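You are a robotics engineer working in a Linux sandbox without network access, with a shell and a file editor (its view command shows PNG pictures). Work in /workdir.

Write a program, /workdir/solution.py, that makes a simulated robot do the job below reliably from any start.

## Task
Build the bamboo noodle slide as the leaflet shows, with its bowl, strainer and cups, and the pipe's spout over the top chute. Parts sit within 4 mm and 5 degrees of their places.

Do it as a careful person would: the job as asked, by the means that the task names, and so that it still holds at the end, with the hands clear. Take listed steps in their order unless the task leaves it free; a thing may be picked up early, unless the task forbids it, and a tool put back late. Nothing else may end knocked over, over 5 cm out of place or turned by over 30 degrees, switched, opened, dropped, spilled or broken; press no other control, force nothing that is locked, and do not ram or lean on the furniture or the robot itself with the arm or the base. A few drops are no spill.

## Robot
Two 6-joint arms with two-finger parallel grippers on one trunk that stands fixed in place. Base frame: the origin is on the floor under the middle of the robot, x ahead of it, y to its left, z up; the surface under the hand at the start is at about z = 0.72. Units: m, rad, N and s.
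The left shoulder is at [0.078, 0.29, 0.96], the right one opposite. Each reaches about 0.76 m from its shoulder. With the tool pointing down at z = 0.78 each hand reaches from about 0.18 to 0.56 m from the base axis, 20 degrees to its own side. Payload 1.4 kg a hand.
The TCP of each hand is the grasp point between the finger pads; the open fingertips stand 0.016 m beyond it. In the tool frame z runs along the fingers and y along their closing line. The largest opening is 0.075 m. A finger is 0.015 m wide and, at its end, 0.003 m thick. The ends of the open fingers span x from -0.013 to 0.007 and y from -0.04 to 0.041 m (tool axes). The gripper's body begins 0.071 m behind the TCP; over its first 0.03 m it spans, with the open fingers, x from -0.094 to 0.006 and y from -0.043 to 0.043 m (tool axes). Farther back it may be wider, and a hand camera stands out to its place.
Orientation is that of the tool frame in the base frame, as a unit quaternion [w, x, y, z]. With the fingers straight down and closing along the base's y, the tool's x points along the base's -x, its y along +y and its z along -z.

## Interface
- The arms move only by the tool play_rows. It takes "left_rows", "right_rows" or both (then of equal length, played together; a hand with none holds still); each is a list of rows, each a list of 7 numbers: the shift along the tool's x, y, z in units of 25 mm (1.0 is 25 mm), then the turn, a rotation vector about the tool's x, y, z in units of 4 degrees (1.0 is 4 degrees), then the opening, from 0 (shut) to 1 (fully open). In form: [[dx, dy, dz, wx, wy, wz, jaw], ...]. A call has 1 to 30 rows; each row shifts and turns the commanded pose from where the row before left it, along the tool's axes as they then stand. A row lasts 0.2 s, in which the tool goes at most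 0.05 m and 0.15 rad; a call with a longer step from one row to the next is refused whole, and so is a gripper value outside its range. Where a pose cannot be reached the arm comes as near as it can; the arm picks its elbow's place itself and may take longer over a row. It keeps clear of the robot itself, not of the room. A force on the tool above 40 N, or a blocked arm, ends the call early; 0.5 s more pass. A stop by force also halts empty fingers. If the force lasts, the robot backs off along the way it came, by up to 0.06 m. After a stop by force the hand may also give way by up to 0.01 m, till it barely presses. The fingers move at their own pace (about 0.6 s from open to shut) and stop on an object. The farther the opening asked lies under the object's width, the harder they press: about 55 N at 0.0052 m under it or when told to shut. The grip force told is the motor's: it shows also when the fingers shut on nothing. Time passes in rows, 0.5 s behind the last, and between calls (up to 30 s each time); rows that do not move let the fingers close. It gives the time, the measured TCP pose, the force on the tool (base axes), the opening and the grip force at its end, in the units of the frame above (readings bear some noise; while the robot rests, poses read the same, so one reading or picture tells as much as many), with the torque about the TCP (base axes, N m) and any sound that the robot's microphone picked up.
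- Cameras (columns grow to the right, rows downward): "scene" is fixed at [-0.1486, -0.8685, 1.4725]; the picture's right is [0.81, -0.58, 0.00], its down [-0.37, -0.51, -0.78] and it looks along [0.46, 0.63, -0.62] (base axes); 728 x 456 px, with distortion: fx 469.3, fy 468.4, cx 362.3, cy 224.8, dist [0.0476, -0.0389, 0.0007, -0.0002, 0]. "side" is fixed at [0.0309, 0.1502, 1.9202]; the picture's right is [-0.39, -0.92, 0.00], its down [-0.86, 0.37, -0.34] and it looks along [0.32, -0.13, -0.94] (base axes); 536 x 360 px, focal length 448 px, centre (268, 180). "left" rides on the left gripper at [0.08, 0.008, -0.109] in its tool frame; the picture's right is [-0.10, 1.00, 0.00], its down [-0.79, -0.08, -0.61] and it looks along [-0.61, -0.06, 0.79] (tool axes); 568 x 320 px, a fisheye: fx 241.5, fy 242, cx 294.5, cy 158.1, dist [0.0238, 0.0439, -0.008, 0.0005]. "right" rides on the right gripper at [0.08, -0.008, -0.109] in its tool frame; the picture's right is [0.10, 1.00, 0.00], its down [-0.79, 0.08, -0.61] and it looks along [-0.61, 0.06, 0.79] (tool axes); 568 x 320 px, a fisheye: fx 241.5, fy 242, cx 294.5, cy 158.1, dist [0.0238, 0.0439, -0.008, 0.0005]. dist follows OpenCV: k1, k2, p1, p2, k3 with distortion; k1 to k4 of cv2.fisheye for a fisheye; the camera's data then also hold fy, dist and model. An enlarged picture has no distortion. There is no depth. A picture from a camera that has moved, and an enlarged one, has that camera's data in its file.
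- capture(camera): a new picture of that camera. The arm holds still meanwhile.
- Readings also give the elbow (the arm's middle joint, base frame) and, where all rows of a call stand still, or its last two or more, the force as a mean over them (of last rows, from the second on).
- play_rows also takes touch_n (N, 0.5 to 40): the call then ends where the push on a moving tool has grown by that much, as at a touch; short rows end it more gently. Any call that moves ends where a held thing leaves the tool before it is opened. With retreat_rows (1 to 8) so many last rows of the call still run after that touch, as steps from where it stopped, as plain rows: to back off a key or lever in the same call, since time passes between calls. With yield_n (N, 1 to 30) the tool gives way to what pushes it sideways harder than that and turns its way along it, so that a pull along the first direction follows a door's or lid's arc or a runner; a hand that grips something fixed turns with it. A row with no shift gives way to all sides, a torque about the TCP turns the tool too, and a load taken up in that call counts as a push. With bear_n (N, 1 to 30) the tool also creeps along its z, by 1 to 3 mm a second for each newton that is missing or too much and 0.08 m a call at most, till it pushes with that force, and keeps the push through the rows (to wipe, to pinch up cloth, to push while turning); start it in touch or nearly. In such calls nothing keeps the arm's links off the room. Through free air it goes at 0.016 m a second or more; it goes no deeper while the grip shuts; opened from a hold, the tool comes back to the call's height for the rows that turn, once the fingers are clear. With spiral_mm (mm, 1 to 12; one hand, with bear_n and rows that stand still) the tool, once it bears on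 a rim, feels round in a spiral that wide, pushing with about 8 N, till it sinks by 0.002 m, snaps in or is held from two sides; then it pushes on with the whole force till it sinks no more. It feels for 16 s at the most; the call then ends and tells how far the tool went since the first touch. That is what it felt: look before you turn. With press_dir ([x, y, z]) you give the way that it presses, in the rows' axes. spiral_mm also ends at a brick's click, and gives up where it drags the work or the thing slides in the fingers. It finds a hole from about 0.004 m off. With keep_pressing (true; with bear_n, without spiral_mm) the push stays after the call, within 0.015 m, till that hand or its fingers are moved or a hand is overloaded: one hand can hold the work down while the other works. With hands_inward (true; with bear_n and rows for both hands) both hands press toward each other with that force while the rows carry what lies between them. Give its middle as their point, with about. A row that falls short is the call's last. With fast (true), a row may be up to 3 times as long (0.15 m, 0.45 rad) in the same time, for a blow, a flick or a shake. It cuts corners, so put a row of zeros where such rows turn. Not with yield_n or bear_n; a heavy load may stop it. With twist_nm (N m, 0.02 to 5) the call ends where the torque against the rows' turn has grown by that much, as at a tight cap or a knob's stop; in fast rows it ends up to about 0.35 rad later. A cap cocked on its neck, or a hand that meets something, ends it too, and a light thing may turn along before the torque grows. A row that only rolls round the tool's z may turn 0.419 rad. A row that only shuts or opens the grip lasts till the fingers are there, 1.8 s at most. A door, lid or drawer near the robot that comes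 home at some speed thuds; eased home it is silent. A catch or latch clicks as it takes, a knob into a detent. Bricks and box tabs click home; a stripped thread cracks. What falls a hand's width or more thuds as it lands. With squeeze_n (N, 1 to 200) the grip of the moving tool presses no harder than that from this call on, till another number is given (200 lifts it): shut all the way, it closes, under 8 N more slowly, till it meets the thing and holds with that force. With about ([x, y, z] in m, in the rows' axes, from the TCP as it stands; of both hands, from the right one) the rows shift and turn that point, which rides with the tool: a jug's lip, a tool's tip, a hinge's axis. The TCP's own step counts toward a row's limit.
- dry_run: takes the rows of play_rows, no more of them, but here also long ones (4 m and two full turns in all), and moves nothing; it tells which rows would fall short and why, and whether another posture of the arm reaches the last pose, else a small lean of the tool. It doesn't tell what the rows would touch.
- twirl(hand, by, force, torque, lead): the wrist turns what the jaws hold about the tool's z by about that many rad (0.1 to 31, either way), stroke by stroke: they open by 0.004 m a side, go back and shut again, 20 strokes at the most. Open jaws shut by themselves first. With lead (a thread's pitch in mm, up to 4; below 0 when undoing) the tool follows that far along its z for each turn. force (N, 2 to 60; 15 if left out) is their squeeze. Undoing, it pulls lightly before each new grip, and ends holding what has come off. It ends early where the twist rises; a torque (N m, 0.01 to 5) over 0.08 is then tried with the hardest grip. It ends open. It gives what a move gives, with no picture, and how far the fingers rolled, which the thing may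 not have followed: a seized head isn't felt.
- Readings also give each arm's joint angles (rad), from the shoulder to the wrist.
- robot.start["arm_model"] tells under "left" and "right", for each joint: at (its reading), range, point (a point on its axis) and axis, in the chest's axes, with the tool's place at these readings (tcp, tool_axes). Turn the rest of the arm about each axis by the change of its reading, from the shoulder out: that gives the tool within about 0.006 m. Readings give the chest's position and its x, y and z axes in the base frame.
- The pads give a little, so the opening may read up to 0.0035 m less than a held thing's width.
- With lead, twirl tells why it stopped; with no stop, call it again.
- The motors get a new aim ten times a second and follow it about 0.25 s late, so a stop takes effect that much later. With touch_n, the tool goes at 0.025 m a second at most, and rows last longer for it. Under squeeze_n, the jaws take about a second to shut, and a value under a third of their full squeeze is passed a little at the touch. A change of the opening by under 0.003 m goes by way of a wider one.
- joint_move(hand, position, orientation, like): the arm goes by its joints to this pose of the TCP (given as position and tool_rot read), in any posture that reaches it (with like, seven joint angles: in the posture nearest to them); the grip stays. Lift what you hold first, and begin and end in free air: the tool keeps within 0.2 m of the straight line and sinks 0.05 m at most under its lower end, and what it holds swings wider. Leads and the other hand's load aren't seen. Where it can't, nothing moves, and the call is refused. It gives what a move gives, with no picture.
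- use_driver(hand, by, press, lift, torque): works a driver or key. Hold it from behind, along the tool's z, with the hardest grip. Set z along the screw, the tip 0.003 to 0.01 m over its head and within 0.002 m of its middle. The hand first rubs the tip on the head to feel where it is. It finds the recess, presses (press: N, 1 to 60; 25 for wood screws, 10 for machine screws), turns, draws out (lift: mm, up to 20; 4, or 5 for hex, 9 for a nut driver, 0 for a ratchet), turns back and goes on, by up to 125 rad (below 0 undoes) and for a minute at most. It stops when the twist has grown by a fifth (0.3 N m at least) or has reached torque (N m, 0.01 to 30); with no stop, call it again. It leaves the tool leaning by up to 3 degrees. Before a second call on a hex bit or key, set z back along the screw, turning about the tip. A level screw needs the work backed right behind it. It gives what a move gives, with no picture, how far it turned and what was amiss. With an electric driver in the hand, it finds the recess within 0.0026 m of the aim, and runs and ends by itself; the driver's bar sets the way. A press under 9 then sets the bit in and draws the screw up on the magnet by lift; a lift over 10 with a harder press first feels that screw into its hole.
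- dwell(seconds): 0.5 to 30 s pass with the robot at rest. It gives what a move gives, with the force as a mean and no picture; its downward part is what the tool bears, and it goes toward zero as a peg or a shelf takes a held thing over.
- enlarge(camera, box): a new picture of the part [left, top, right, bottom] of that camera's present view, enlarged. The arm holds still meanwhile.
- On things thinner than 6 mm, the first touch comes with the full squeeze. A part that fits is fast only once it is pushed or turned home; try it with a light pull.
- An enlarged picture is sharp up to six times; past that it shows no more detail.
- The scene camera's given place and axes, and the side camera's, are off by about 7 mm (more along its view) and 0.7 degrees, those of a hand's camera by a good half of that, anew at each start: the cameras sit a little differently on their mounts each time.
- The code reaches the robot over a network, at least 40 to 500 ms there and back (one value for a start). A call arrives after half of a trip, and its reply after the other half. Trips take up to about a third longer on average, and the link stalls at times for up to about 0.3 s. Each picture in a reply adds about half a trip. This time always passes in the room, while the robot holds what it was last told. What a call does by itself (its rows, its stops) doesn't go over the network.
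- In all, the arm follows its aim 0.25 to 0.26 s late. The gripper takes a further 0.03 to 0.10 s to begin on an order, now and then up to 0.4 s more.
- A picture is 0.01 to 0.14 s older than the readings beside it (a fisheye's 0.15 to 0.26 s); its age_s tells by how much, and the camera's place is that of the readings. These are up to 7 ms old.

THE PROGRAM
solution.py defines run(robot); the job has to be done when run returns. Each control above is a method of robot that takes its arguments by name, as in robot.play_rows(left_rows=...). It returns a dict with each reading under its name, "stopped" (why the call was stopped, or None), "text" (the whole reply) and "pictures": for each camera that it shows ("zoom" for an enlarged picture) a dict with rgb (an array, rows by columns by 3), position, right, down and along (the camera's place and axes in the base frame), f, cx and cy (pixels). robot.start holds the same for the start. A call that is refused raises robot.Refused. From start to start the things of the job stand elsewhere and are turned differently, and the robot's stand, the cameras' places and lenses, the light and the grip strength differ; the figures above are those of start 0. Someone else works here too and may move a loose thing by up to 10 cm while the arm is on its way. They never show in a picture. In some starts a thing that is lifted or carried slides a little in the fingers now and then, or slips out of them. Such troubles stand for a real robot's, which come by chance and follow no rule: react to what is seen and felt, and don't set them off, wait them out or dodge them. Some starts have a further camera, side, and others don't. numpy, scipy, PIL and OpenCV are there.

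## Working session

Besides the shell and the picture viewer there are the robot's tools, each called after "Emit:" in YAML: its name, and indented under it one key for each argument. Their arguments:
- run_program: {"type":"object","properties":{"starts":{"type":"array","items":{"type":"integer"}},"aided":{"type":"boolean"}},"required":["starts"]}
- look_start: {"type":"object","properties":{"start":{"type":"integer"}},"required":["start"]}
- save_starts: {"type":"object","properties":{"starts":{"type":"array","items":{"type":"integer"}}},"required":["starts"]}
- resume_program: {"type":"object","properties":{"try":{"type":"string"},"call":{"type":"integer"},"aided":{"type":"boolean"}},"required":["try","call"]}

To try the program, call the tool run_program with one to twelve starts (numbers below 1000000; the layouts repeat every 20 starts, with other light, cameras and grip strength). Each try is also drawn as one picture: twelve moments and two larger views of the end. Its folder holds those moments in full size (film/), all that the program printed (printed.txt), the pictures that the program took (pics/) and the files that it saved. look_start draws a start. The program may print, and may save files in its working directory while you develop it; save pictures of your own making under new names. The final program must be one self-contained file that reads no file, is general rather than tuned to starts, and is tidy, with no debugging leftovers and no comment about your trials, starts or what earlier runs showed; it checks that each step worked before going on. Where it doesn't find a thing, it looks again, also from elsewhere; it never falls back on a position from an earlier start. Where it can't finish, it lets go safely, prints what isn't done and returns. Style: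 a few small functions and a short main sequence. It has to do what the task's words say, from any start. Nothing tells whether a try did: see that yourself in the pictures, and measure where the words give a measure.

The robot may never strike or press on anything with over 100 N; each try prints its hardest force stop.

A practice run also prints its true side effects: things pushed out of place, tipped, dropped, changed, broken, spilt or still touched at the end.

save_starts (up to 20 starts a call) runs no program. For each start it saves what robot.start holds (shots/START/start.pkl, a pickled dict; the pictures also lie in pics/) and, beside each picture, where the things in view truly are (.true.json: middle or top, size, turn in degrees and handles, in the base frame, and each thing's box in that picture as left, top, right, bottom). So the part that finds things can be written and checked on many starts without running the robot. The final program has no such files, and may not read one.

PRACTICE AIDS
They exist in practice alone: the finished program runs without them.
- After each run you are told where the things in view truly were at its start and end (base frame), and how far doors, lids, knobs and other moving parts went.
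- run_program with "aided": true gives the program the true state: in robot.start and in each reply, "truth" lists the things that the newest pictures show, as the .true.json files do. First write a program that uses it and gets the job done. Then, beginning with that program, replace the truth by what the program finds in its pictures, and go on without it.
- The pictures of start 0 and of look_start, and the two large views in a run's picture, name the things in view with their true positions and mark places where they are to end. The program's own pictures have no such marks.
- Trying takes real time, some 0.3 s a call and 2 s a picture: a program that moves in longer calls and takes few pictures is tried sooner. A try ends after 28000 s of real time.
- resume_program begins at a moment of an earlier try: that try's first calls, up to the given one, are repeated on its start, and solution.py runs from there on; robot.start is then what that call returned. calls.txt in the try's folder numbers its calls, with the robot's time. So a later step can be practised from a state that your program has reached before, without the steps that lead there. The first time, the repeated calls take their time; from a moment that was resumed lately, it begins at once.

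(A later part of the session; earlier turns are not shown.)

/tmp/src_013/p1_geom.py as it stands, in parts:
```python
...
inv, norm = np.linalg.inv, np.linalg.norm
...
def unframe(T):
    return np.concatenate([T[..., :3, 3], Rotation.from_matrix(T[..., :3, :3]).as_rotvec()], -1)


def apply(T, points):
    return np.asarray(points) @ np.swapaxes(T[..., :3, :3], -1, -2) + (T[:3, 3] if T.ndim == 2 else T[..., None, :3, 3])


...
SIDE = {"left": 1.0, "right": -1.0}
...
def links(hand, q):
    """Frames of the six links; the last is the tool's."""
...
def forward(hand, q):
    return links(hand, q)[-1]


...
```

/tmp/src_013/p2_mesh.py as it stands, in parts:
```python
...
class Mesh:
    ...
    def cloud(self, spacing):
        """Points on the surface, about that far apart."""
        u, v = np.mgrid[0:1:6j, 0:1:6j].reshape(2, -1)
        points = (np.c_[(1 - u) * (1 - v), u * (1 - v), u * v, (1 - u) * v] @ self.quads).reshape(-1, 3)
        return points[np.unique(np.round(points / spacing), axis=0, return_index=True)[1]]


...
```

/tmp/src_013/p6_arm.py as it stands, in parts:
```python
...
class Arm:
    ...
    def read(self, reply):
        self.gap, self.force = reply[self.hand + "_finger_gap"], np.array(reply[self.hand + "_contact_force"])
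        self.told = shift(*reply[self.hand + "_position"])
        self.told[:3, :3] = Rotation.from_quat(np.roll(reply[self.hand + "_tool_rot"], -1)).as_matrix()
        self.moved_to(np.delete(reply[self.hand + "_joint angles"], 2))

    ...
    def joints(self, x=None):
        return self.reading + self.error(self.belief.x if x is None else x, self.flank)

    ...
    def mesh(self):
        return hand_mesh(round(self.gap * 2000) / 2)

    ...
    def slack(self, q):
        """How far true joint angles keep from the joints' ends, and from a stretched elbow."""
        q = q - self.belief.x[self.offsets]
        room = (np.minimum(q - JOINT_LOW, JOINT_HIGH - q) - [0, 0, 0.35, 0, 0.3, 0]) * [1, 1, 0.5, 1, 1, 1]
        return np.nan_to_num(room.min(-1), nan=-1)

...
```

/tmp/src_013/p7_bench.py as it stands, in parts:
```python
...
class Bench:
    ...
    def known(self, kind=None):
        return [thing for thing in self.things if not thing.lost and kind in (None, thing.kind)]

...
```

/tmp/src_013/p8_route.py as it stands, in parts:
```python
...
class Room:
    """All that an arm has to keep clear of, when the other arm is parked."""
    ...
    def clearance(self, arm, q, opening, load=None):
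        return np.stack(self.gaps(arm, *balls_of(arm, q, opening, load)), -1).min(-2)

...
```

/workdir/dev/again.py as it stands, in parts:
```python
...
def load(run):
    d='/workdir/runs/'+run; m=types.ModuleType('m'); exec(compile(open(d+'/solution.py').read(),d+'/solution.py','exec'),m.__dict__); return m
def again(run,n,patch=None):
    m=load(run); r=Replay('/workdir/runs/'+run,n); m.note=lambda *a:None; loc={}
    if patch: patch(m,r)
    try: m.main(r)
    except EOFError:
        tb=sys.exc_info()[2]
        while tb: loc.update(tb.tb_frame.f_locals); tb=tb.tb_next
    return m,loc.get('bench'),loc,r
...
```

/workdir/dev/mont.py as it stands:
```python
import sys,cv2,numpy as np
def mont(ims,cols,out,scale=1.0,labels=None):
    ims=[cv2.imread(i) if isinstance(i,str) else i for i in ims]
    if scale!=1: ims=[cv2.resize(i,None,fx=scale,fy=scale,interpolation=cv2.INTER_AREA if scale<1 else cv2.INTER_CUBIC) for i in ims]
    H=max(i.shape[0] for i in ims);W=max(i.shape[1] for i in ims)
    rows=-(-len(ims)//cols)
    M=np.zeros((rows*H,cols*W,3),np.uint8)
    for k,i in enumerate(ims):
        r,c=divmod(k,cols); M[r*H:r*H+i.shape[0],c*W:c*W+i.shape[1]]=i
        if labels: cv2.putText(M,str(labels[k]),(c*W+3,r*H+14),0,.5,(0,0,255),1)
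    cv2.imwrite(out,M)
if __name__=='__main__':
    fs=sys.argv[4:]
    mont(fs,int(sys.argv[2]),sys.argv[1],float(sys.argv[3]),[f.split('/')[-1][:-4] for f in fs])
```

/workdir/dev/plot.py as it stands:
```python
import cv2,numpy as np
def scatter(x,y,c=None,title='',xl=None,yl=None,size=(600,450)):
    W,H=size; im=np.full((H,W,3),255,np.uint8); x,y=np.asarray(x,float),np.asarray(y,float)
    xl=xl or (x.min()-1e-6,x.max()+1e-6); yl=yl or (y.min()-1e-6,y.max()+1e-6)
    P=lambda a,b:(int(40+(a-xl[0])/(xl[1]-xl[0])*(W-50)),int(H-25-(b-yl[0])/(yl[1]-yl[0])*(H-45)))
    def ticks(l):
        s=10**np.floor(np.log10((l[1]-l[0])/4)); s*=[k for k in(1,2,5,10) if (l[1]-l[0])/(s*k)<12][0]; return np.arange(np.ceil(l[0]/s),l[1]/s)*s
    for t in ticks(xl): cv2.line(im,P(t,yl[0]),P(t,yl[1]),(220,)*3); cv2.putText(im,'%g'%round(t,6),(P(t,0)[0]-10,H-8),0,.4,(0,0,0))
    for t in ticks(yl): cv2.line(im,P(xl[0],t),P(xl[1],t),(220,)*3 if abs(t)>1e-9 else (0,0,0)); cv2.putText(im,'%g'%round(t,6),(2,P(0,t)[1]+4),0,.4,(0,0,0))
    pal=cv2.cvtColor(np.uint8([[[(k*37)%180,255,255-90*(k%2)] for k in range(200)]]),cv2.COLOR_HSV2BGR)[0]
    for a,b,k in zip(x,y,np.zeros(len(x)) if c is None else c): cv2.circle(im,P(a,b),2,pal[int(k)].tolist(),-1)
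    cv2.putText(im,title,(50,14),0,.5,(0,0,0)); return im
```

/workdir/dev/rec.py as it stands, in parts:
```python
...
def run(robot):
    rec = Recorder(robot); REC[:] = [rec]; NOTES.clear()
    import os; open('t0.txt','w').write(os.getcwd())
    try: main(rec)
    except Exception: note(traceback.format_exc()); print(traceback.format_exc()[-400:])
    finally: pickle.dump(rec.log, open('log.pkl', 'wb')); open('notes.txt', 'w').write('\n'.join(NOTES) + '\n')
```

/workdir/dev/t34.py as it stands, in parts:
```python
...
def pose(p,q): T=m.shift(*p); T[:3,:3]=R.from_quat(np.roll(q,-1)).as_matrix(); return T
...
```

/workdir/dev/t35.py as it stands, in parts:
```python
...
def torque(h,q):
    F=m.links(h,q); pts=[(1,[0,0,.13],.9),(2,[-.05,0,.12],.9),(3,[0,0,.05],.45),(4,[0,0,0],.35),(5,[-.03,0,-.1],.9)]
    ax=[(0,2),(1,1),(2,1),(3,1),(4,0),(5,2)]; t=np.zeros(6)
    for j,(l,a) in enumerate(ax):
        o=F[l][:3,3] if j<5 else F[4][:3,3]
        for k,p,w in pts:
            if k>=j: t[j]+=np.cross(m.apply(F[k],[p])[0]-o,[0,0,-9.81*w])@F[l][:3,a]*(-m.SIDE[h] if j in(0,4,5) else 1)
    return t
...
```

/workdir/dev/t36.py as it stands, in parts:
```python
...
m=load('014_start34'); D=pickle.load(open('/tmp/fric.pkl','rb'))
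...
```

View /workdir/v/a.png

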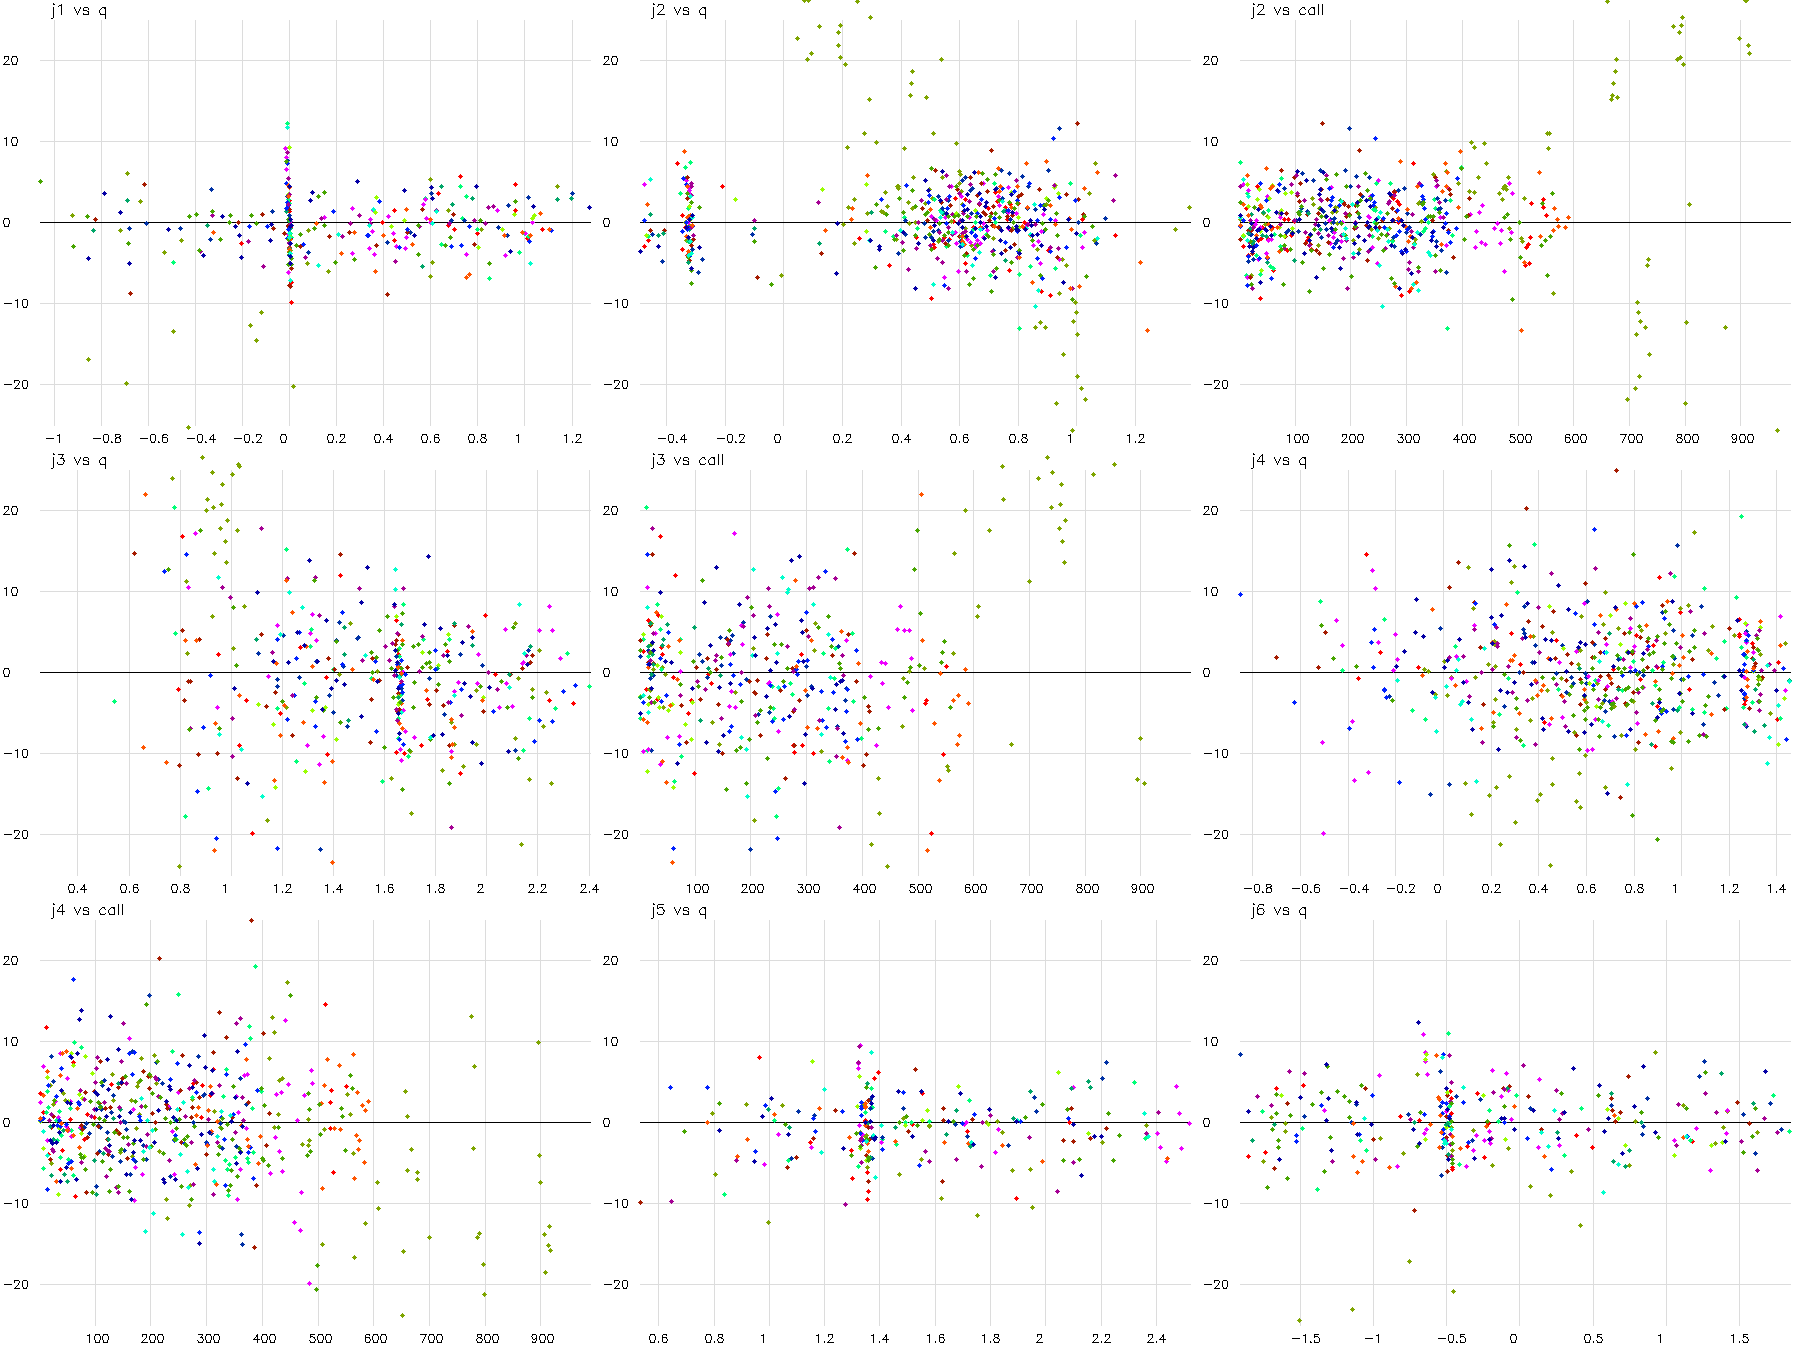

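```bash
cd /workdir/dev; cat > t37.py <<'EOF'
exec(open('t36.py').read().split('S=np.array(S)')[0])
S=np.array(S); S=S[S[:,0]>1]; E={}; ims=[]
for j in range(6):
    s=S[S[:,1]==j]; y=s[:,4]*1e3; w=np.ones(len(s))
    A=np.c_[s[:,2],s[:,2]*abs(s[:,3]),s[:,3],s[:,8]*(j in(1,2,3))]
    for _ in range(10):
        c=np.linalg.lstsq(A*w[:,None],y*w,rcond=None)[0]; e=y-A@c; w=1/np.sqrt(1+(e/8)**2)
    print(j+1,c.round(2),(1.48*np.median(abs(e))).round(1)); e=np.clip(e,-15,15)
    for r,v in zip(s,e): E.setdefault((r[0],r[6]),np.full(6,np.nan))[j]=v
    fs=np.arange(1,400,.25); p=np.zeros(len(fs)); p2=p.copy(); n=0
    for r in np.unique(s[:,0]):
        k=s[:,0]==r; ph=np.exp(1j*np.outer(fs,s[k,5])); x=e[k]-e[k].mean(); p+=abs(ph@x)**2/(x@x); x=e[k]*s[k,2]; x-=x.mean(); p2+=abs(ph@x)**2/(x@x); n+=1
    ims.append(scatter(np.r_[fs,fs],np.r_[p,p2]/n,np.r_[0*fs,0*fs+3],'j%d'%(j+1),yl=(0,8)))
    # autocorrelation over calls
    d=abs(s[:,6][:,None]-s[:,6]); same=(s[:,0][:,None]==s[:,0])
    print('   auto',[(a,b,round(np.mean((e[:,None]*e)[same&(d>=a)&(d<b)])/e.var(),2)) for a,b in((1,4),(4,8),(8,16),(16,32),(32,100))])
    dq=abs(s[:,5][:,None]-s[:,5]); sg=s[:,2][:,None]*s[:,2]
    for g in(1,-1): print('   by dq',g,[(a,round(np.mean((e[:,None]*e)[same&(d>30)&(dq>=a)&(dq<b)&(sg==g)])/e.var(),2)) for a,b in((0,.005),(.005,.015),(.015,.03),(.03,.06),(.06,.12),(.12,.24))])
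M=np.array(list(E.values()))
print(np.array([[np.nanmean(M[:,a]*M[:,b])/np.nanstd(M[:,a])/np.nanstd(M[:,b]) for a in range(6)] for b in range(6)]).round(2))
mont(ims,3,'/workdir/v/a.png')
EOF
python t37.py 2>&1 | sed 's/np.float64//g'
```

```text
1 [5.82 0.   0.   0.  ] 3.2
   auto [(1, 4, (0.01)), (4, 8, (0.2)), (8, 16, (0.02)), (16, 32, (0.01)), (32, 100, (0.01))]
   by dq 1 [(0, (0.49)), (0.005, (-0.62)), (0.015, (-0.09)), (0.03, (0.02)), (0.06, (-0.19)), (0.12, (0.09))]
   by dq -1 [(0, (-0.08)), (0.005, (0.62)), (0.015, (-0.11)), (0.03, (0.25)), (0.06, (-0.09)), (0.12, (0.02))]
2 [ 4.87  2.05 -0.38 -3.39] 3.4
   auto [(1, 4, (0.09)), (4, 8, (0.17)), (8, 16, (0.11)), (16, 32, (0.01)), (32, 100, (0.03))]
   by dq 1 [(0, (0.26)), (0.005, (0.08)), (0.015, (0.07)), (0.03, (0.02)), (0.06, (0.13)), (0.12, (0.04))]
   by dq -1 [(0, (-0.08)), (0.005, (-0.23)), (0.015, (0.01)), (0.03, (-0.03)), (0.06, (-0.02)), (0.12, (0.05))]
3 [ 2.91  2.39 -0.26 -2.17] 6.2
   auto [(1, 4, (-0.02)), (4, 8, (0.21)), (8, 16, (0.14)), (16, 32, (-0.03)), (32, 100, (0.0))]
   by dq 1 [(0, (-0.07)), (0.005, (0.02)), (0.015, (-0.03)), (0.03, (-0.11)), (0.06, (0.09)), (0.12, (0.04))]
   by dq -1 [(0, (-0.07)), (0.005, (0.12)), (0.015, (-0.02)), (0.03, (0.16)), (0.06, (-0.08)), (0.12, (0.07))]
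4 [11.64  5.34 -2.95 -4.92] 5.4
   auto [(1, 4, (0.13)), (4, 8, (0.0)), (8, 16, (0.09)), (16, 32, (0.0)), (32, 100, (0.01))]
   by dq 1 [(0, (0.01)), (0.005, (0.08)), (0.015, (-0.03)), (0.03, (0.01)), (0.06, (0.03)), (0.12, (0.04))]
   by dq -1 [(0, (0.02)), (0.005, (0.08)), (0.015, (0.06)), (0.03, (-0.05)), (0.06, (-0.03)), (0.12, (-0.03))]
5 [10.24 13.51 -7.75  0.  ] 3.3
   auto [(1, 4, (0.28)), (4, 8, (0.26)), (8, 16, (0.12)), (16, 32, (0.16)), (32, 100, (-0.04))]
   by dq 1 [(0, (0.4)), (0.005, (-0.4)), (0.015, (-0.02)), (0.03, (-0.16)), (0.06, (-0.01)), (0.12, (-0.04))]
   by dq -1 [(0, (0.15)), (0.005, (0.01)), (0.015, (-0.19)), (0.03, (-0.03)), (0.06, (-0.07)), (0.12, (-0.06))]
6 [11.18  6.95 -8.1   0.  ] 3.7
   auto [(1, 4, (0.33)), (4, 8, (0.17)), (8, 16, (0.09)), (16, 32, (0.01)), (32, 100, (-0.07))]
   by dq 1 [(0, (0.4)), (0.005, (0.1)), (0.015, (0.07)), (0.03, (0.23)), (0.06, (-0.06)), (0.12, (0.17))]
   by dq -1 [(0, (-0.27)), (0.005, (-0.23)), (0.015, (-0.25)), (0.03, (0.1)), (0.06, (-0.22)), (0.12, (-0.39))]
[[ 1.01  0.04 -0.09  0.1   0.61  0.55]
 [ 0.04  1.   -0.71  0.39  0.16  0.02]
 [-0.09 -0.71  1.   -0.7  -0.1   0.02]
 [ 0.1   0.39 -0.7   1.   -0.02  0.11]
 [ 0.61  0.16 -0.1  -0.02  1.02  0.45]
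 [ 0.55  0.02  0.02  0.11  0.45  1.01]]
```

View /workdir/v/a.png

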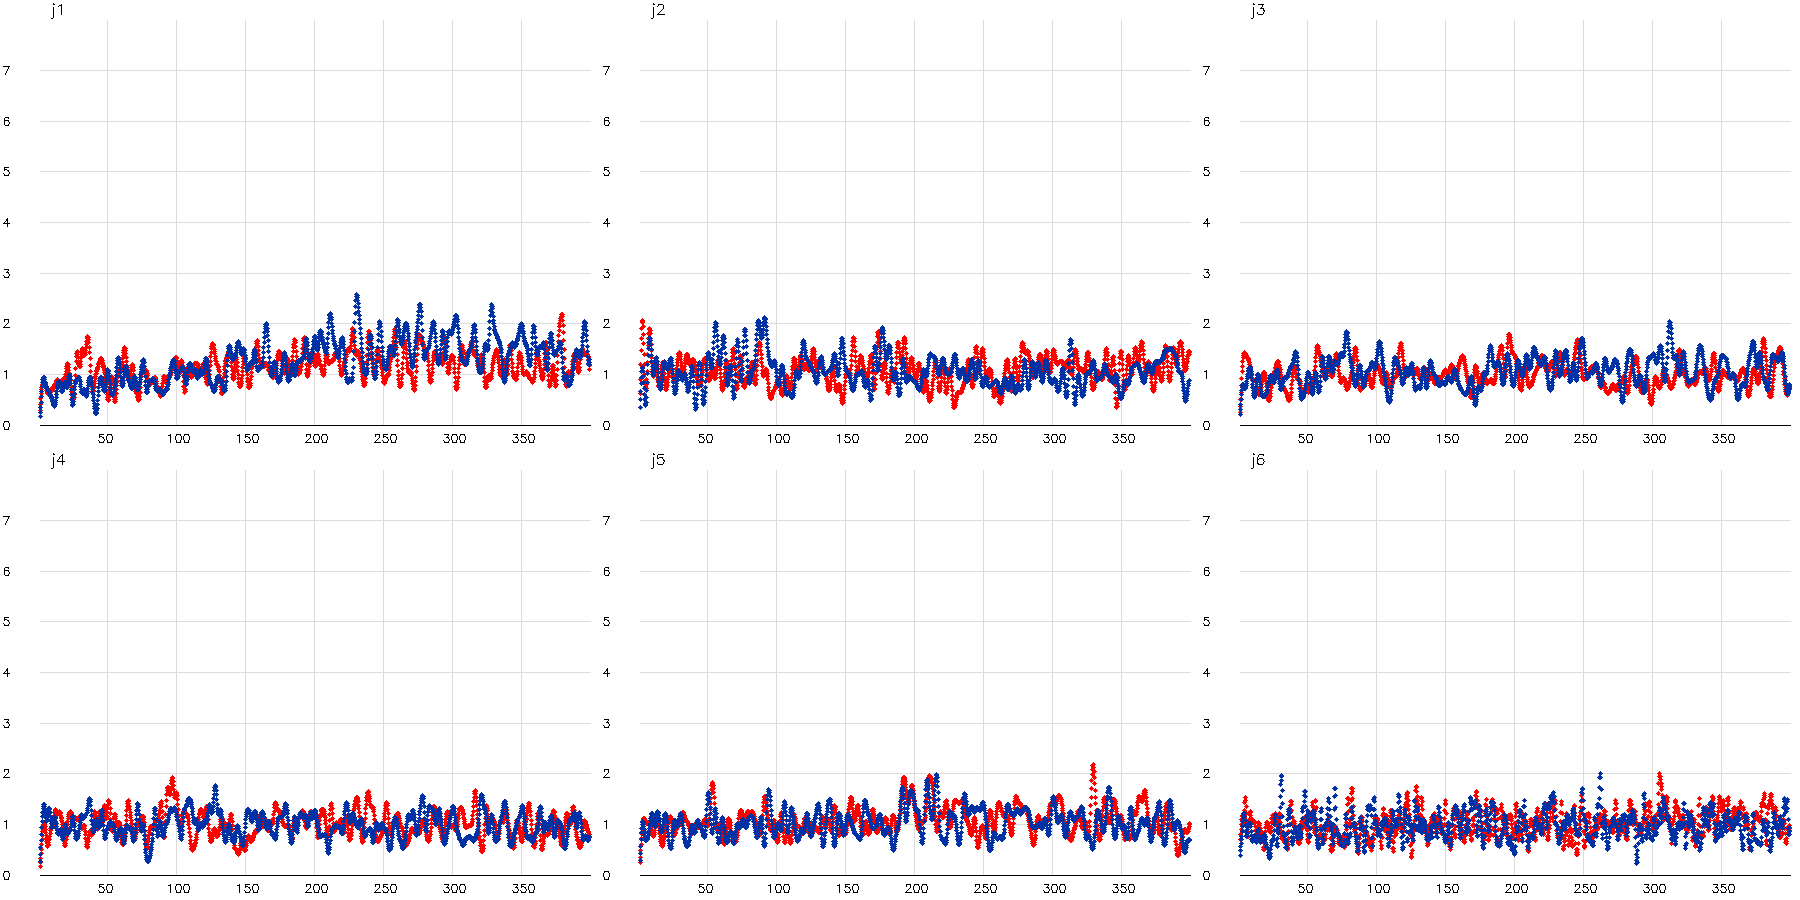

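```bash
cd /workdir/dev; cat > t38.py <<'EOF'
exec(open('t36.py').read().split('runs=')[0])
Cf=np.array([[5.8,0,0,0],[4.87,2.05,-.38,-3.4],[2.9,2.39,-.26,-2.2],[11.6,5.3,-2.95,-4.9],[10.2,13.5,-7.75,0],[11.2,7,-8,0]])/1e3
R=[]
for d in D:
    P=d['P']
    if d['run'].startswith('012') or len(P)<6 or len(P)==31 or not np.isfinite(P).all(): continue
    t=torque(d['hand'],d['q']); cam=np.isfinite(d['qc']).all(); q=d['qc'] if cam else d['q']; s=np.zeros(6); run=s.copy()
    for j in range(6):
        dp=np.diff(P[:,j]); nz=np.flatnonzero(abs(dp)>3e-4)
        if not len(nz): continue
        s[j]=np.sign(dp[nz[-1]]); back=np.flatnonzero(dp*s[j]<-3e-4); run[j]=abs(dp[(back[-1]+1 if len(back) else 0):].sum())
    fr=Cf[:,0]+Cf[:,1]*abs(t); lead=s*fr+Cf[:,2]*t+Cf[:,3]*(d['grip']>5)
    if (run>2*fr+.004).all():
        A,B=m.forward(d['hand'],q+lead),m.forward(d['hand'],P[-1]); F=m.forward(d['hand'],P)
        R.append([*(B[:3,3]-A[:3,3])*1e3,*m.unframe(np.linalg.inv(A)@B)[3:]*1e3,np.linalg.norm(np.diff(F[:,:3,3],axis=0),axis=1).sum(),cam,len(P),d['grip']>5,*(P[-1]-q-lead)*1e3])
R=np.array(R); sd=lambda x:(1.48*np.median(abs(x-np.median(x,0)),0)).round(1)
for lo,hi in((0,.05),(.05,.12),(.12,.25),(.25,.4),(.4,2)):
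    k=(R[:,6]>lo)&(R[:,6]<=hi)
    if k.sum()>3: print(lo,hi,k.sum(),'med',np.median(R[k,:6],0).round(1),'sd',sd(R[k,:6]),'joints',np.median(R[k,10:],0).round(1),sd(R[k,10:]))
# still calls
M=np.array([d['q']-d['qp'] for d in D if len(d['P'])==2 and not d['run'].startswith('012') and d['grip']<5])*1e3
print(len(M),M.std(0),np.percentile(abs(M),[50,75,90],axis=0))
EOF
python t38.py; cat fake.py | head -70
```

```text
"""kinematic stand-in for the robot, for offline logic tests"""
from t9 import *
class Fake:
    class Refused(Exception): pass
    def __init__(s,n,seed=0):
        s.rng=g=np.random.default_rng(n+seed); s.start=st=Dummy(n).start; s.time=0; s.calls=0; s.pics=0; s.events=[]
        s.parts=[[k,T] for k,T in true_poses(things(n))]; B=[T for k,T in s.parts if k=='base'][0]
        s.parts.append(['leaflet',shift(B[0,3]+.17+g.uniform(0,.04),B[1,3]+g.uniform(-.05,.1),TABLE)@turn(2,-np.pi/2)])
        s.A={}
        for h in SIDE:
            T=np.eye(4); T[:3,3]=st[h+'_position']; T[:3,:3]=Rotation.from_quat(np.roll(st[h+'_tool_rot'],-1)).as_matrix(); q=inverse(h,T); S=shift(.06,.3*SIDE[h],.96)
            s.A[h]=dict(cmd=T,q=q,c=q.copy(),off=g.normal(0,1,6)*[.008,.015,.015,.035,.025,.025],base=S@frame(g.normal(0,1,6)*spread_of(7,4,.4,.4))@inv(S),nominal=inv(T)@camera_frame(st['pictures'][h]),mount=inv(T)@camera_frame(st['pictures'][h])@frame(g.normal(0,1,6)*spread_of(2,2,.3,.3)),
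                dead=np.array([FRICTION,FRICTION])*g.uniform(.7,1.3,(2,6)),link=q.copy(),gap=.075,held=None,play=np.zeros(6))
        s.fixed={c:camera_frame(p)@frame(g.normal(0,1,6)*spread_of(5,5,.4,.4)) for c,p in st['pictures'].items() if c not in SIDE}
        s.start=dict(st,pictures={c:s.capture(c)['pictures'][c] for c in st['pictures']})
    def frames(s,h):
        a=s.A[h]; return a['base']@np.array(links(h,a['link']+a['off']+a['play']))
    def reply(s):
        r=dict(stopped=None,time=s.time,text='')
        for h,a in s.A.items():
            T=forward(h,a['q']); r.update({h+'_position':T[:3,3].round(4),h+'_tool_rot':np.roll(Rotation.from_matrix(T[:3,:3]).as_quat(),1).round(3),h+'_joint angles':np.insert(a['q'],2,0).round(3),h+'_finger_gap':a['gap'],h+'_contact_force':[0,0,0],h+'_grip_force':0})
        return r
    def jaws(s,h,gap):
        a=s.A[h]; T=s.frames(h)[5]
        if a['held'] is not None:
            if gap<=a['gap']: return
            p=a['held'][0]; a['held']=None; s.events.append(('release',p[0],h,p[1][:3,3].round(4),round(float(np.degrees(np.arccos(min(p[1][2,2],1)))),1)))
            if p[1][2,2]>.99: p[1]=shift(*p[1][:3,3])@turn(2,yaw_of(p[1]))
        elif gap<a['gap']:
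            for p in s.parts:
                P=apply(inv(T)@p[1],MESHES[p[0]].cloud(.002)); P=P[(abs(P[:,1])<a['gap']/2+.001)&(P[:,2]<.016)&(P[:,2]>-.012)&(P[:,0]<.006)&(P[:,0]>-.015)]
                if len(P) and np.ptp(P[:,1])>gap:
                    a['gap']=float(np.ptp(P[:,1])); mid=(P[:,1].max()+P[:,1].min())/2
                    a['held']=(p,shift(0,-mid,0)@inv(T)@p[1]); s.events.append(('grasp',p[0],h,round(mid*1e3,1),round(a['gap']*1e3,1))); return
        a['gap']=gap
    def play_rows(s,left_rows=None,right_rows=None,**k):
        h,rows=('left',left_rows) if left_rows is not None else ('right',right_rows); a=s.A[h]; s.calls+=1; s.time+=.7+.2*len(rows); assert len(rows)<=30; worst=(9,)
        for r in np.array(rows):
            d=r[:6]*ROW_UNITS; assert norm(d[:3])<=.05 and norm(d[3:])<=.15
            a['cmd']=a['cmd']@frame(d); a['c']=inverse(h,a['cmd']); assert (a['c']>JOINT_LOW).all() and (a['c']<JOINT_HIGH).all(),a['c']
            dd=a['dead']*s.rng.uniform(.9,1.1,6); q=np.where((a['c']-a['q']>dd[0]+.002)|(a['q']-a['c']>dd[1]+.002),np.clip(a['q'],a['c']-dd[0],a['c']+dd[1]),a['q']); a['link']=np.clip(a['link'],q-BACKLASH,q+BACKLASH); m=np.exp(-abs(q-a['q']).max()/.2); a['play']=m*a['play']+np.sqrt(1-m*m)*s.rng.normal(0,.6,6)*PLAY; a['q']=q
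            s.jaws(h,r[6]*.075); F=s.frames(h)
            if a['held'] is not None: a['held'][0][1]=F[5]@a['held'][1]
            G=[*LIMB_BALLS,(5,hand_balls(round(a['gap']*1e3)))]; C=np.concatenate([apply(F[l],b[:,:3]) for l,b in G]); R=np.concatenate([b[:,3] for l,b in G])
            for p in s.parts:
                if a['held'] is None or p is not a['held'][0]:
                    near=C[norm(C-p[1][:3,3],axis=1)<.4]
                    if len(near): worst=min(worst,((TREES[p[0]].query(apply(inv(p[1]),C),distance_upper_bound=.05)[0]-R).min(),p[0]))
            worst=min(worst,((C[:,2]-R).min()-TABLE,'table'))
        if worst[0]<0.0005: s.events.append(('TOUCH',h,worst[1],round(worst[0]*1e3,1)))
        return s.reply()
    def joint_move(s,hand,position,orientation,like):
        T=shift(*position); T[:3,:3]=Rotation.from_quat(np.roll(orientation,-1)).as_matrix(); s.A[hand]['cmd']=T; return s.reply()
    def render(s,c,p):
        s.pics+=1; s.time+=.2; pose=s.fixed[c] if c in s.fixed else s.frames(c)[5]@s.A[c]['mount']; bl=[]
        for h in SIDE: F=s.frames(h); bl+=[Solid(hand_mesh(round(s.A[h]['gap']*2000)/2),F[5])]+[Solid(m,F[l]) for l,m in LIMB_MESHES]
        big=dict(p,rgb=np.zeros((p['rgb'].shape[0]*2,p['rgb'].shape[1]*2,3),'u1'),f=p['f']*2,fy=p.get('fy',p['f'])*2,cx=p['cx']*2+.5,cy=p['cy']*2+.5)
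        sk=Sketch(View(big,pose,bl),[Solid(MESHES[k],T) for k,T in s.parts]); im=cv2.resize(sk.colour.astype('f4')[sk.faces],None,fx=.5,fy=.5,interpolation=cv2.INTER_AREA)
        if c in SIDE: C=forward(c,s.A[c]['q'])@s.A[c]['nominal']; p=dict(p,position=C[:3,3],right=C[:3,0],down=C[:3,1],along=C[:3,2])
        return dict(p,rgb=np.clip(im*[.8,.9,1]+s.rng.normal(0,2,im.shape),0,255).astype('u1'))
    def capture(s,camera): return dict(pictures={camera:s.render(camera,s.start['pictures'][camera])})
    def enlarge(s,camera,box):
        p=s.start['pictures'][camera]; b=np.array(box).reshape(2,2); u=(b-[p['cx'],p['cy']])/p['f']; size=np.array(p['rgb'].shape[1::-1])
        if camera in SIDE:
            size=np.array([568,568]); m=u.mean(0); r=norm(m); k=np.tan(min(r,1.1))/max(r,1e-6); u=m*k+(u-m)*k*k
        f=(size/np.ptp(u,axis=0)).min(); c=size/2-u.mean(0)*f
        return dict(pictures=dict(zoom=s.render(camera,dict({k:p[k] for k in('position','right','down','along')},rgb=np.zeros((size[1],size[0],3)),f=f,cx=c[0],cy=c[1]))))
TREES={k:cKDTree(m.cloud(.002)) for k,m in MESHES.items()}Traceback (most recent call last):
  File "/workdir/dev/t38.py", line 1, in <module>
    exec(open('t36.py').read().split('runs=')[0])
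    ~~~~^^^^^^^^^^^^^^^^^^^^^^^^^^^^^^^^^^^^^^^^^
  File "<string>", line 4
    exec(open('t35.py').read().split('def torque')[1].split('
                                                            ^
SyntaxError: unterminated string literal (detected at line 4)
```

```bash
cd /workdir/dev; cat > fr.py <<'EOF'
from again import *
from plot import scatter
m=load('014_start34'); D=pickle.load(open('/tmp/fric.pkl','rb'))
def torque(h,q):
    F=m.links(h,q); pts=[(1,[0,0,.13],.9),(2,[-.05,0,.12],.9),(3,[0,0,.05],.45),(4,[0,0,0],.35),(5,[-.03,0,-.1],.9)]
    ax=[(0,2),(1,1),(2,1),(3,1),(4,0),(5,2)]; t=np.zeros(6)
    for j,(l,a) in enumerate(ax):
        o=F[l][:3,3] if j<5 else F[4][:3,3]
        for k,p,w in pts:
            if k>=j: t[j]+=np.cross(m.apply(F[k],[p])[0]-o,[0,0,-9.81*w])@F[l][:3,a]*(-m.SIDE[h] if j in(0,4,5) else 1)
    return t
EOF
sed -i "1s/.*/from fr import */" t38.py; python t38.py
```

```text
0 0.05 54 med [ 0.3 -0.3  0.2 -2.1 -0.4  0.5] sd [1.1 1.1 0.7 3.9 3.2 3.6] joints [-2.  -0.1 -1.2  0.8 -1.4  0.3] [1.6 3.6 4.  5.1 3.4 3.1]
0.05 0.12 106 med [ 0.1 -0.  -0.1 -0.3  0.9  0.4] sd [1.1 0.9 1.  4.  4.2 4. ] joints [-1.2 -0.   0.5  0.1 -2.1  0.3] [2.  2.3 5.  5.5 4.1 2.9]
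0.12 0.25 49 med [-0.1 -0.3  0.2 -0.2 -1.1 -0.8] sd [0.6 0.8 0.9 2.2 3.4 3. ] joints [-0.1 -0.  -0.5  0.2 -0.3 -0.2] [3.7 3.4 4.4 3.5 3.5 3.1]
0.25 0.4 78 med [-0.2 -0.1  0.3 -1.  -0.5  0.7] sd [1.  1.  1.1 4.1 4.1 4.2] joints [ 0.  -1.   1.1 -0.1 -0.6 -0.3] [2.9 3.8 6.8 4.9 3.6 3.1]
0.4 2 82 med [ 0.1  0.1  0.3 -0.4  0.8  0.3] sd [1.3 1.2 1.2 3.7 3.5 3.6] joints [-0.4  0.1 -1.   0.1 -0.9  0.7] [3.6 3.8 7.4 5.6 3.1 4.1]
92 [1.0147 2.7132 3.7141 7.1955 2.5438 1.9813] [[ 0.   1.   1.   7.   1.   0. ]
 [ 1.   2.   3.  12.   2.   2. ]
 [ 2.   5.   7.  16.   4.9  3. ]]
```

```bash
cd /workdir/dev; cat > t39.py <<'EOF'
from fr import *
def unitload(h,q):
    z=m.forward(h,q+np.eye(7,6,-1)*1e-4)[:,2,3]; return 9.81*(z[0]-z[1:])/1e-4
S=[]
for d in D:
    P=d['P']
    if d['run'].startswith('012') or len(P)<6 or len(P)==31 or not np.isfinite(P).all(): continue
    q=d['qc'] if np.isfinite(d['qc']).all() else d['q']; t=torque(d['hand'],q); u=unitload(d['hand'],q); g=d['gap']*1e3
    kind=-1 if d['grip']<5 else 0 if g>47.5 else 1 if g>35 else 2 if g>16 else 3 if g>7.5 else 4
    for j in range(6):
        dp=np.diff(P[:,j]); nz=np.flatnonzero(abs(dp)>3e-4)
        if not len(nz): continue
        s=np.sign(dp[nz[-1]]); back=np.flatnonzero(dp*s<-3e-4); run=dp[(back[-1]+1 if len(back) else 0):].sum()
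        if abs(run)>[.025,.09,.07,.06,.04,.04][j] and abs(dp[-2:]).max()<.03: S.append((j,s,t[j],P[-1,j]-q[j],u[j],kind,abs(run)))
S=np.array(S)
for j in range(6):
    s=S[S[:,0]==j]; y=s[:,3]*1e3
    for A in(np.c_[s[:,1],s[:,1]*abs(s[:,2]),s[:,2],s[:,5]>=0,np.ones(len(s))],np.c_[s[:,1],s[:,1]*abs(s[:,2]),s[:,2],s[:,4]*(s[:,5]>=0)],np.c_[s[:,1],s[:,1]*abs(s[:,2]),s[:,2],s[:,4,None]*(s[:,5,None]==np.arange(5))]):
        w=np.ones(len(s))
        for _ in range(10): c=np.linalg.lstsq(A*w[:,None],y*w,rcond=None)[0]; e=y-A@c; w=1/np.sqrt(1+(e/8)**2)
        print(j+1,len(s),c.round(2),(1.48*np.median(abs(e))).round(2),'short runs',np.median((e*s[:,1])[s[:,6]<.12]).round(1),'mean u',s[:,4].mean().round(1))
EOF
python t39.py
cat > t40.py <<'EOF'
from again import *
def patch(m,r):
    T=m.travel
    def travel(bench,arm,goal,floor=m.TABLE):
        try: T(bench,arm,goal,floor)
        except m.Setback:
            room=m.Room(bench); load=m.apply(np.linalg.inv(arm.pose)@arm.held.pose,arm.held.mesh.cloud(.012)); s=arm.joints()
            print('start',s,'goal',goal,arm.slack(np.array([s,goal])),room.clearance(arm,np.array([s,goal]),arm.gap,load))
            for b in(0,.12,.3,.55):
                back=np.array([0,-b,0,0,0,0]); C=[s,s+back,goal+back,goal]; P=np.concatenate([np.linspace(a,c,7) for a,c in zip(C,C[1:])])
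                print(b,arm.slack(np.array(C)).round(2),(room.clearance(arm,P,arm.gap,load)[:,0]*1e3).round().astype(int))
            for t in bench.known(): print(t.kind,t.pose[:3,3].round(3),end='; ')
            print(m.forward(arm.hand,np.array([s,goal]))); raise EOFError
    m.travel=travel
again('014_start35',160,patch)
EOF
time OMP_NUM_THREADS=1 python t40.py
```

```text
1 643 [ 6.37 -0.    0.   -0.5  -0.4 ] 2.06 short runs 0.3 mean u 0.0
1 643 [6.68 0.   0.   0.  ] 2.07 short runs 0.4 mean u 0.0
1 643 [6.68 0.   0.   0.   0.   0.   0.   0.  ] 2.07 short runs 0.4 mean u 0.0
2 501 [ 4.68  2.06 -0.35 -3.43 -0.34] 3.32 short runs 0.6 mean u 4.0
2 501 [ 4.89  2.05 -0.38 -0.76] 3.39 short runs 0.5 mean u 4.0
2 501 [ 4.97  2.04 -0.38 -0.96 -0.88 -0.69 -0.16 -1.39] 3.37 short runs 0.4 mean u 4.0
3 464 [ 2.67  2.43  0.17 -2.38 -2.5 ] 6.34 short runs 0.6 mean u 3.0
3 464 [ 1.71  2.6  -0.28 -0.76] 6.41 short runs 0.6 mean u 3.0
3 464 [ 1.75  2.62 -0.29 -0.77 -1.36 -0.53  1.32 -2.03] 6.19 short runs 0.8 mean u 3.0
4 715 [11.57  5.68 -2.71 -4.44 -0.63] 5.63 short runs 0.5 mean u 0.6
4 715 [11.47  5.59 -2.9  -4.3 ] 5.9 short runs 1.2 mean u 0.6
4 715 [ 11.54   5.53  -2.93  -5.04  -4.6   -4.02   0.95 -25.49] 5.84 short runs 1.2 mean u 0.6
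5 533 [10.11 15.63 -8.89 -0.93 -0.96] 3.71 short runs -0.1 mean u -0.1
5 533 [10.96 15.68 -2.86 -5.52] 3.63 short runs 0.2 mean u -0.1
5 533 [ 10.77  16.05  -2.97  -5.15 -10.32  -4.38  -4.53 -17.33] 3.56 short runs 0.1 mean u -0.1
6 523 [ 11.27   8.93 -11.75   0.5    0.14] 3.33 short runs 0.1 mean u 0.0
6 523 [11.1   9.68 -4.52 -5.65] 3.32 short runs 0.1 mean u 0.0
6 523 [ 11.13   9.35  -4.48  11.07  -5.35 -15.94  30.23 -45.35] 3.28 short runs 0.0 mean u 0.0
start [-0.6799  0.6425  1.9412 -0.0674  1.0556 -0.578 ] goal [0.5155 0.95   1.2603 0.183  1.8485 0.2717] [0.3853 0.4338] [[0.0166 0.0308]
 [0.0222 0.057 ]]
0 [0.39 0.39 0.43 0.43] [17 17 17 17 17 17 17 17 -9 -4 -3 -1  8 22 22 22 22 22 22 22 22]
0.12 [0.39 0.39 0.43 0.43] [ 17  15  14  13  12  11  11  11 -12  -1   9  38  38  38  38  38  38  37  31  28  22]
0.3 [0.39 0.39 0.43 0.43] [17 13 11 10  8  7  5  5  2 33 38 38 38 38 38 38 38 38 38 34 22]
0.55 [0.39 0.39 0.43 0.43] [17 12  9  6  5 21 38 38 38 38 38 38 38 38 38 38 38 38 38 38 22]
base [ 0.562 -0.093  0.72 ]; chute [0.469 0.367 0.72 ]; chute [0.553 0.151 0.72 ]; chute [0.522 0.221 0.72 ]; strainer [0.613 0.051 0.755]; yellow [ 0.587 -0.379  0.734]; yellow [ 0.595 -0.436  0.734]; blue [ 0.647 -0.373  0.734]; blue [ 0.653 -0.43   0.734]; holder [ 0.621 -0.404  0.72 ]; leaflet [ 0.754 -0.041  0.72 ]; pipe [ 0.528 -0.545  0.72 ]; bowl [0.617 0.048 0.74 ]; red [ 0.615 -0.17   0.739]; red [ 0.478 -0.548  0.753]; cup [ 0.561 -0.258  0.739]; cup [ 0.632 -0.259  0.739]; [[[-0.7045 -0.0741  0.7059  0.4591]
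  [-0.0418  0.9971  0.0629 -0.5442]
  [-0.7085  0.0148 -0.7055  0.7868]
  [ 0.      0.      0.      1.    ]]

 [[-0.6979 -0.1292  0.7044  0.5967]
  [-0.0988  0.9916  0.084  -0.0353]
  [-0.7093 -0.011  -0.7048  0.8128]
  [ 0.      0.      0.      1.    ]]]
real	1m8.087s
user	1m7.752s
sys	0m0.600s
```

```bash
cd /workdir; python - <<'EOF'
import glob,re,collections,numpy as np
S=collections.defaultdict(list); A=collections.defaultdict(list); H=collections.defaultdict(list)
for f in sorted(glob.glob('runs/01[2-4]*/notes.txt')):
    hand=None
    for l in open(f):
        w=l.split()
        if len(w)<4: continue
        if w[2]=='move': hand,kind=w[4],w[3]
        elif w[2]=='at' and hand: A[kind].append([float(x) for x in re.findall(r'-?\d+\.\d',l.split('[')[1])]); hand=None
        elif w[2]=='SETBACK': hand=None
        elif hand and w[2]=='see' and w[3]==hand and len(w)>5: S[kind].append(float(w[5]))
        elif w[2]=='in': H[w[4]].append(float(w[7]))
for k,v in S.items(): print(k,len(v),np.sort(v)[:8],np.median(v),'| in hand',np.sort(H[k])[:5],np.median(H[k]),'| at grasp sd',np.std(A[k],0).round(1),np.abs(A[k]).max(0)[:3])
EOF
```

```text
cup 30 [0.4  0.42 0.42 0.44 0.47 0.48 0.48 0.49] 0.525 | in hand [0.429 0.436 0.445 0.467 0.487] 0.5195000000000001 | at grasp sd [1.1 0.9 0.9 0.2 0.3 0.1] [3.1 2.5 2.9]
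bowl 20 [0.06 0.09 0.1  0.11 0.13 0.18 0.4  0.43] 0.72 | in hand [0.474 0.49  0.562 0.575 0.582] 0.5845 | at grasp sd [1.3 3.1 0.7 0.8 0.3 0.1] [2.4 7.3 1. ]
strainer 14 [0.04 0.59 0.62 0.63 0.66 0.71 0.71 0.72] 0.715 | in hand [0.553 0.571 0.599 0.623 0.655] 0.6735 | at grasp sd [0.6 1.1 1.2 0.2 0.2 0.2] [0.9 2.4 1.9]
red 33 [0.53 0.57 0.58 0.58 0.6  0.61 0.62 0.63] 0.69 | in hand [0.467 0.5   0.515 0.526 0.528] 0.6214999999999999 | at grasp sd [0.9 0.9 0.9 0.2 0.2 0.2] [2.1 2.5 2.6]
chute 50 [0.24 0.4  0.5  0.58 0.63 0.64 0.67 0.69] 0.86 | in hand [0.468 0.491 0.521 0.555 0.583] 0.685 | at grasp sd [1.  0.9 0.8 0.2 0.2 0.2] [2.2 1.8 1.7]
yellow 41 [0.47 0.5  0.52 0.54 0.56 0.58 0.6  0.62] 0.7 | in hand [0.484 0.533 0.538 0.551 0.558] 0.626 | at grasp sd [0.7 1.4 1.  0.2 0.2 0.2] [1.5 3.1 2.6]
blue 46 [0.56 0.59 0.6  0.62 0.64 0.65 0.66 0.67] 0.735 | in hand [0.513 0.538 0.551 0.553 0.559] 0.636 | at grasp sd [1.7 1.9 1.  0.3 0.3 0.3] [4.6 6.3 3.4]
pipe 16 [0.42 0.51 0.63 0.67 0.67 0.7  0.75 0.8 ] 0.815 | in hand [0.575 0.597 0.612 0.636 0.639] 0.67 | at grasp sd [1.5 0.8 1.1 0.3 0.2 0.2] [3.3 1.4 1.8]
```

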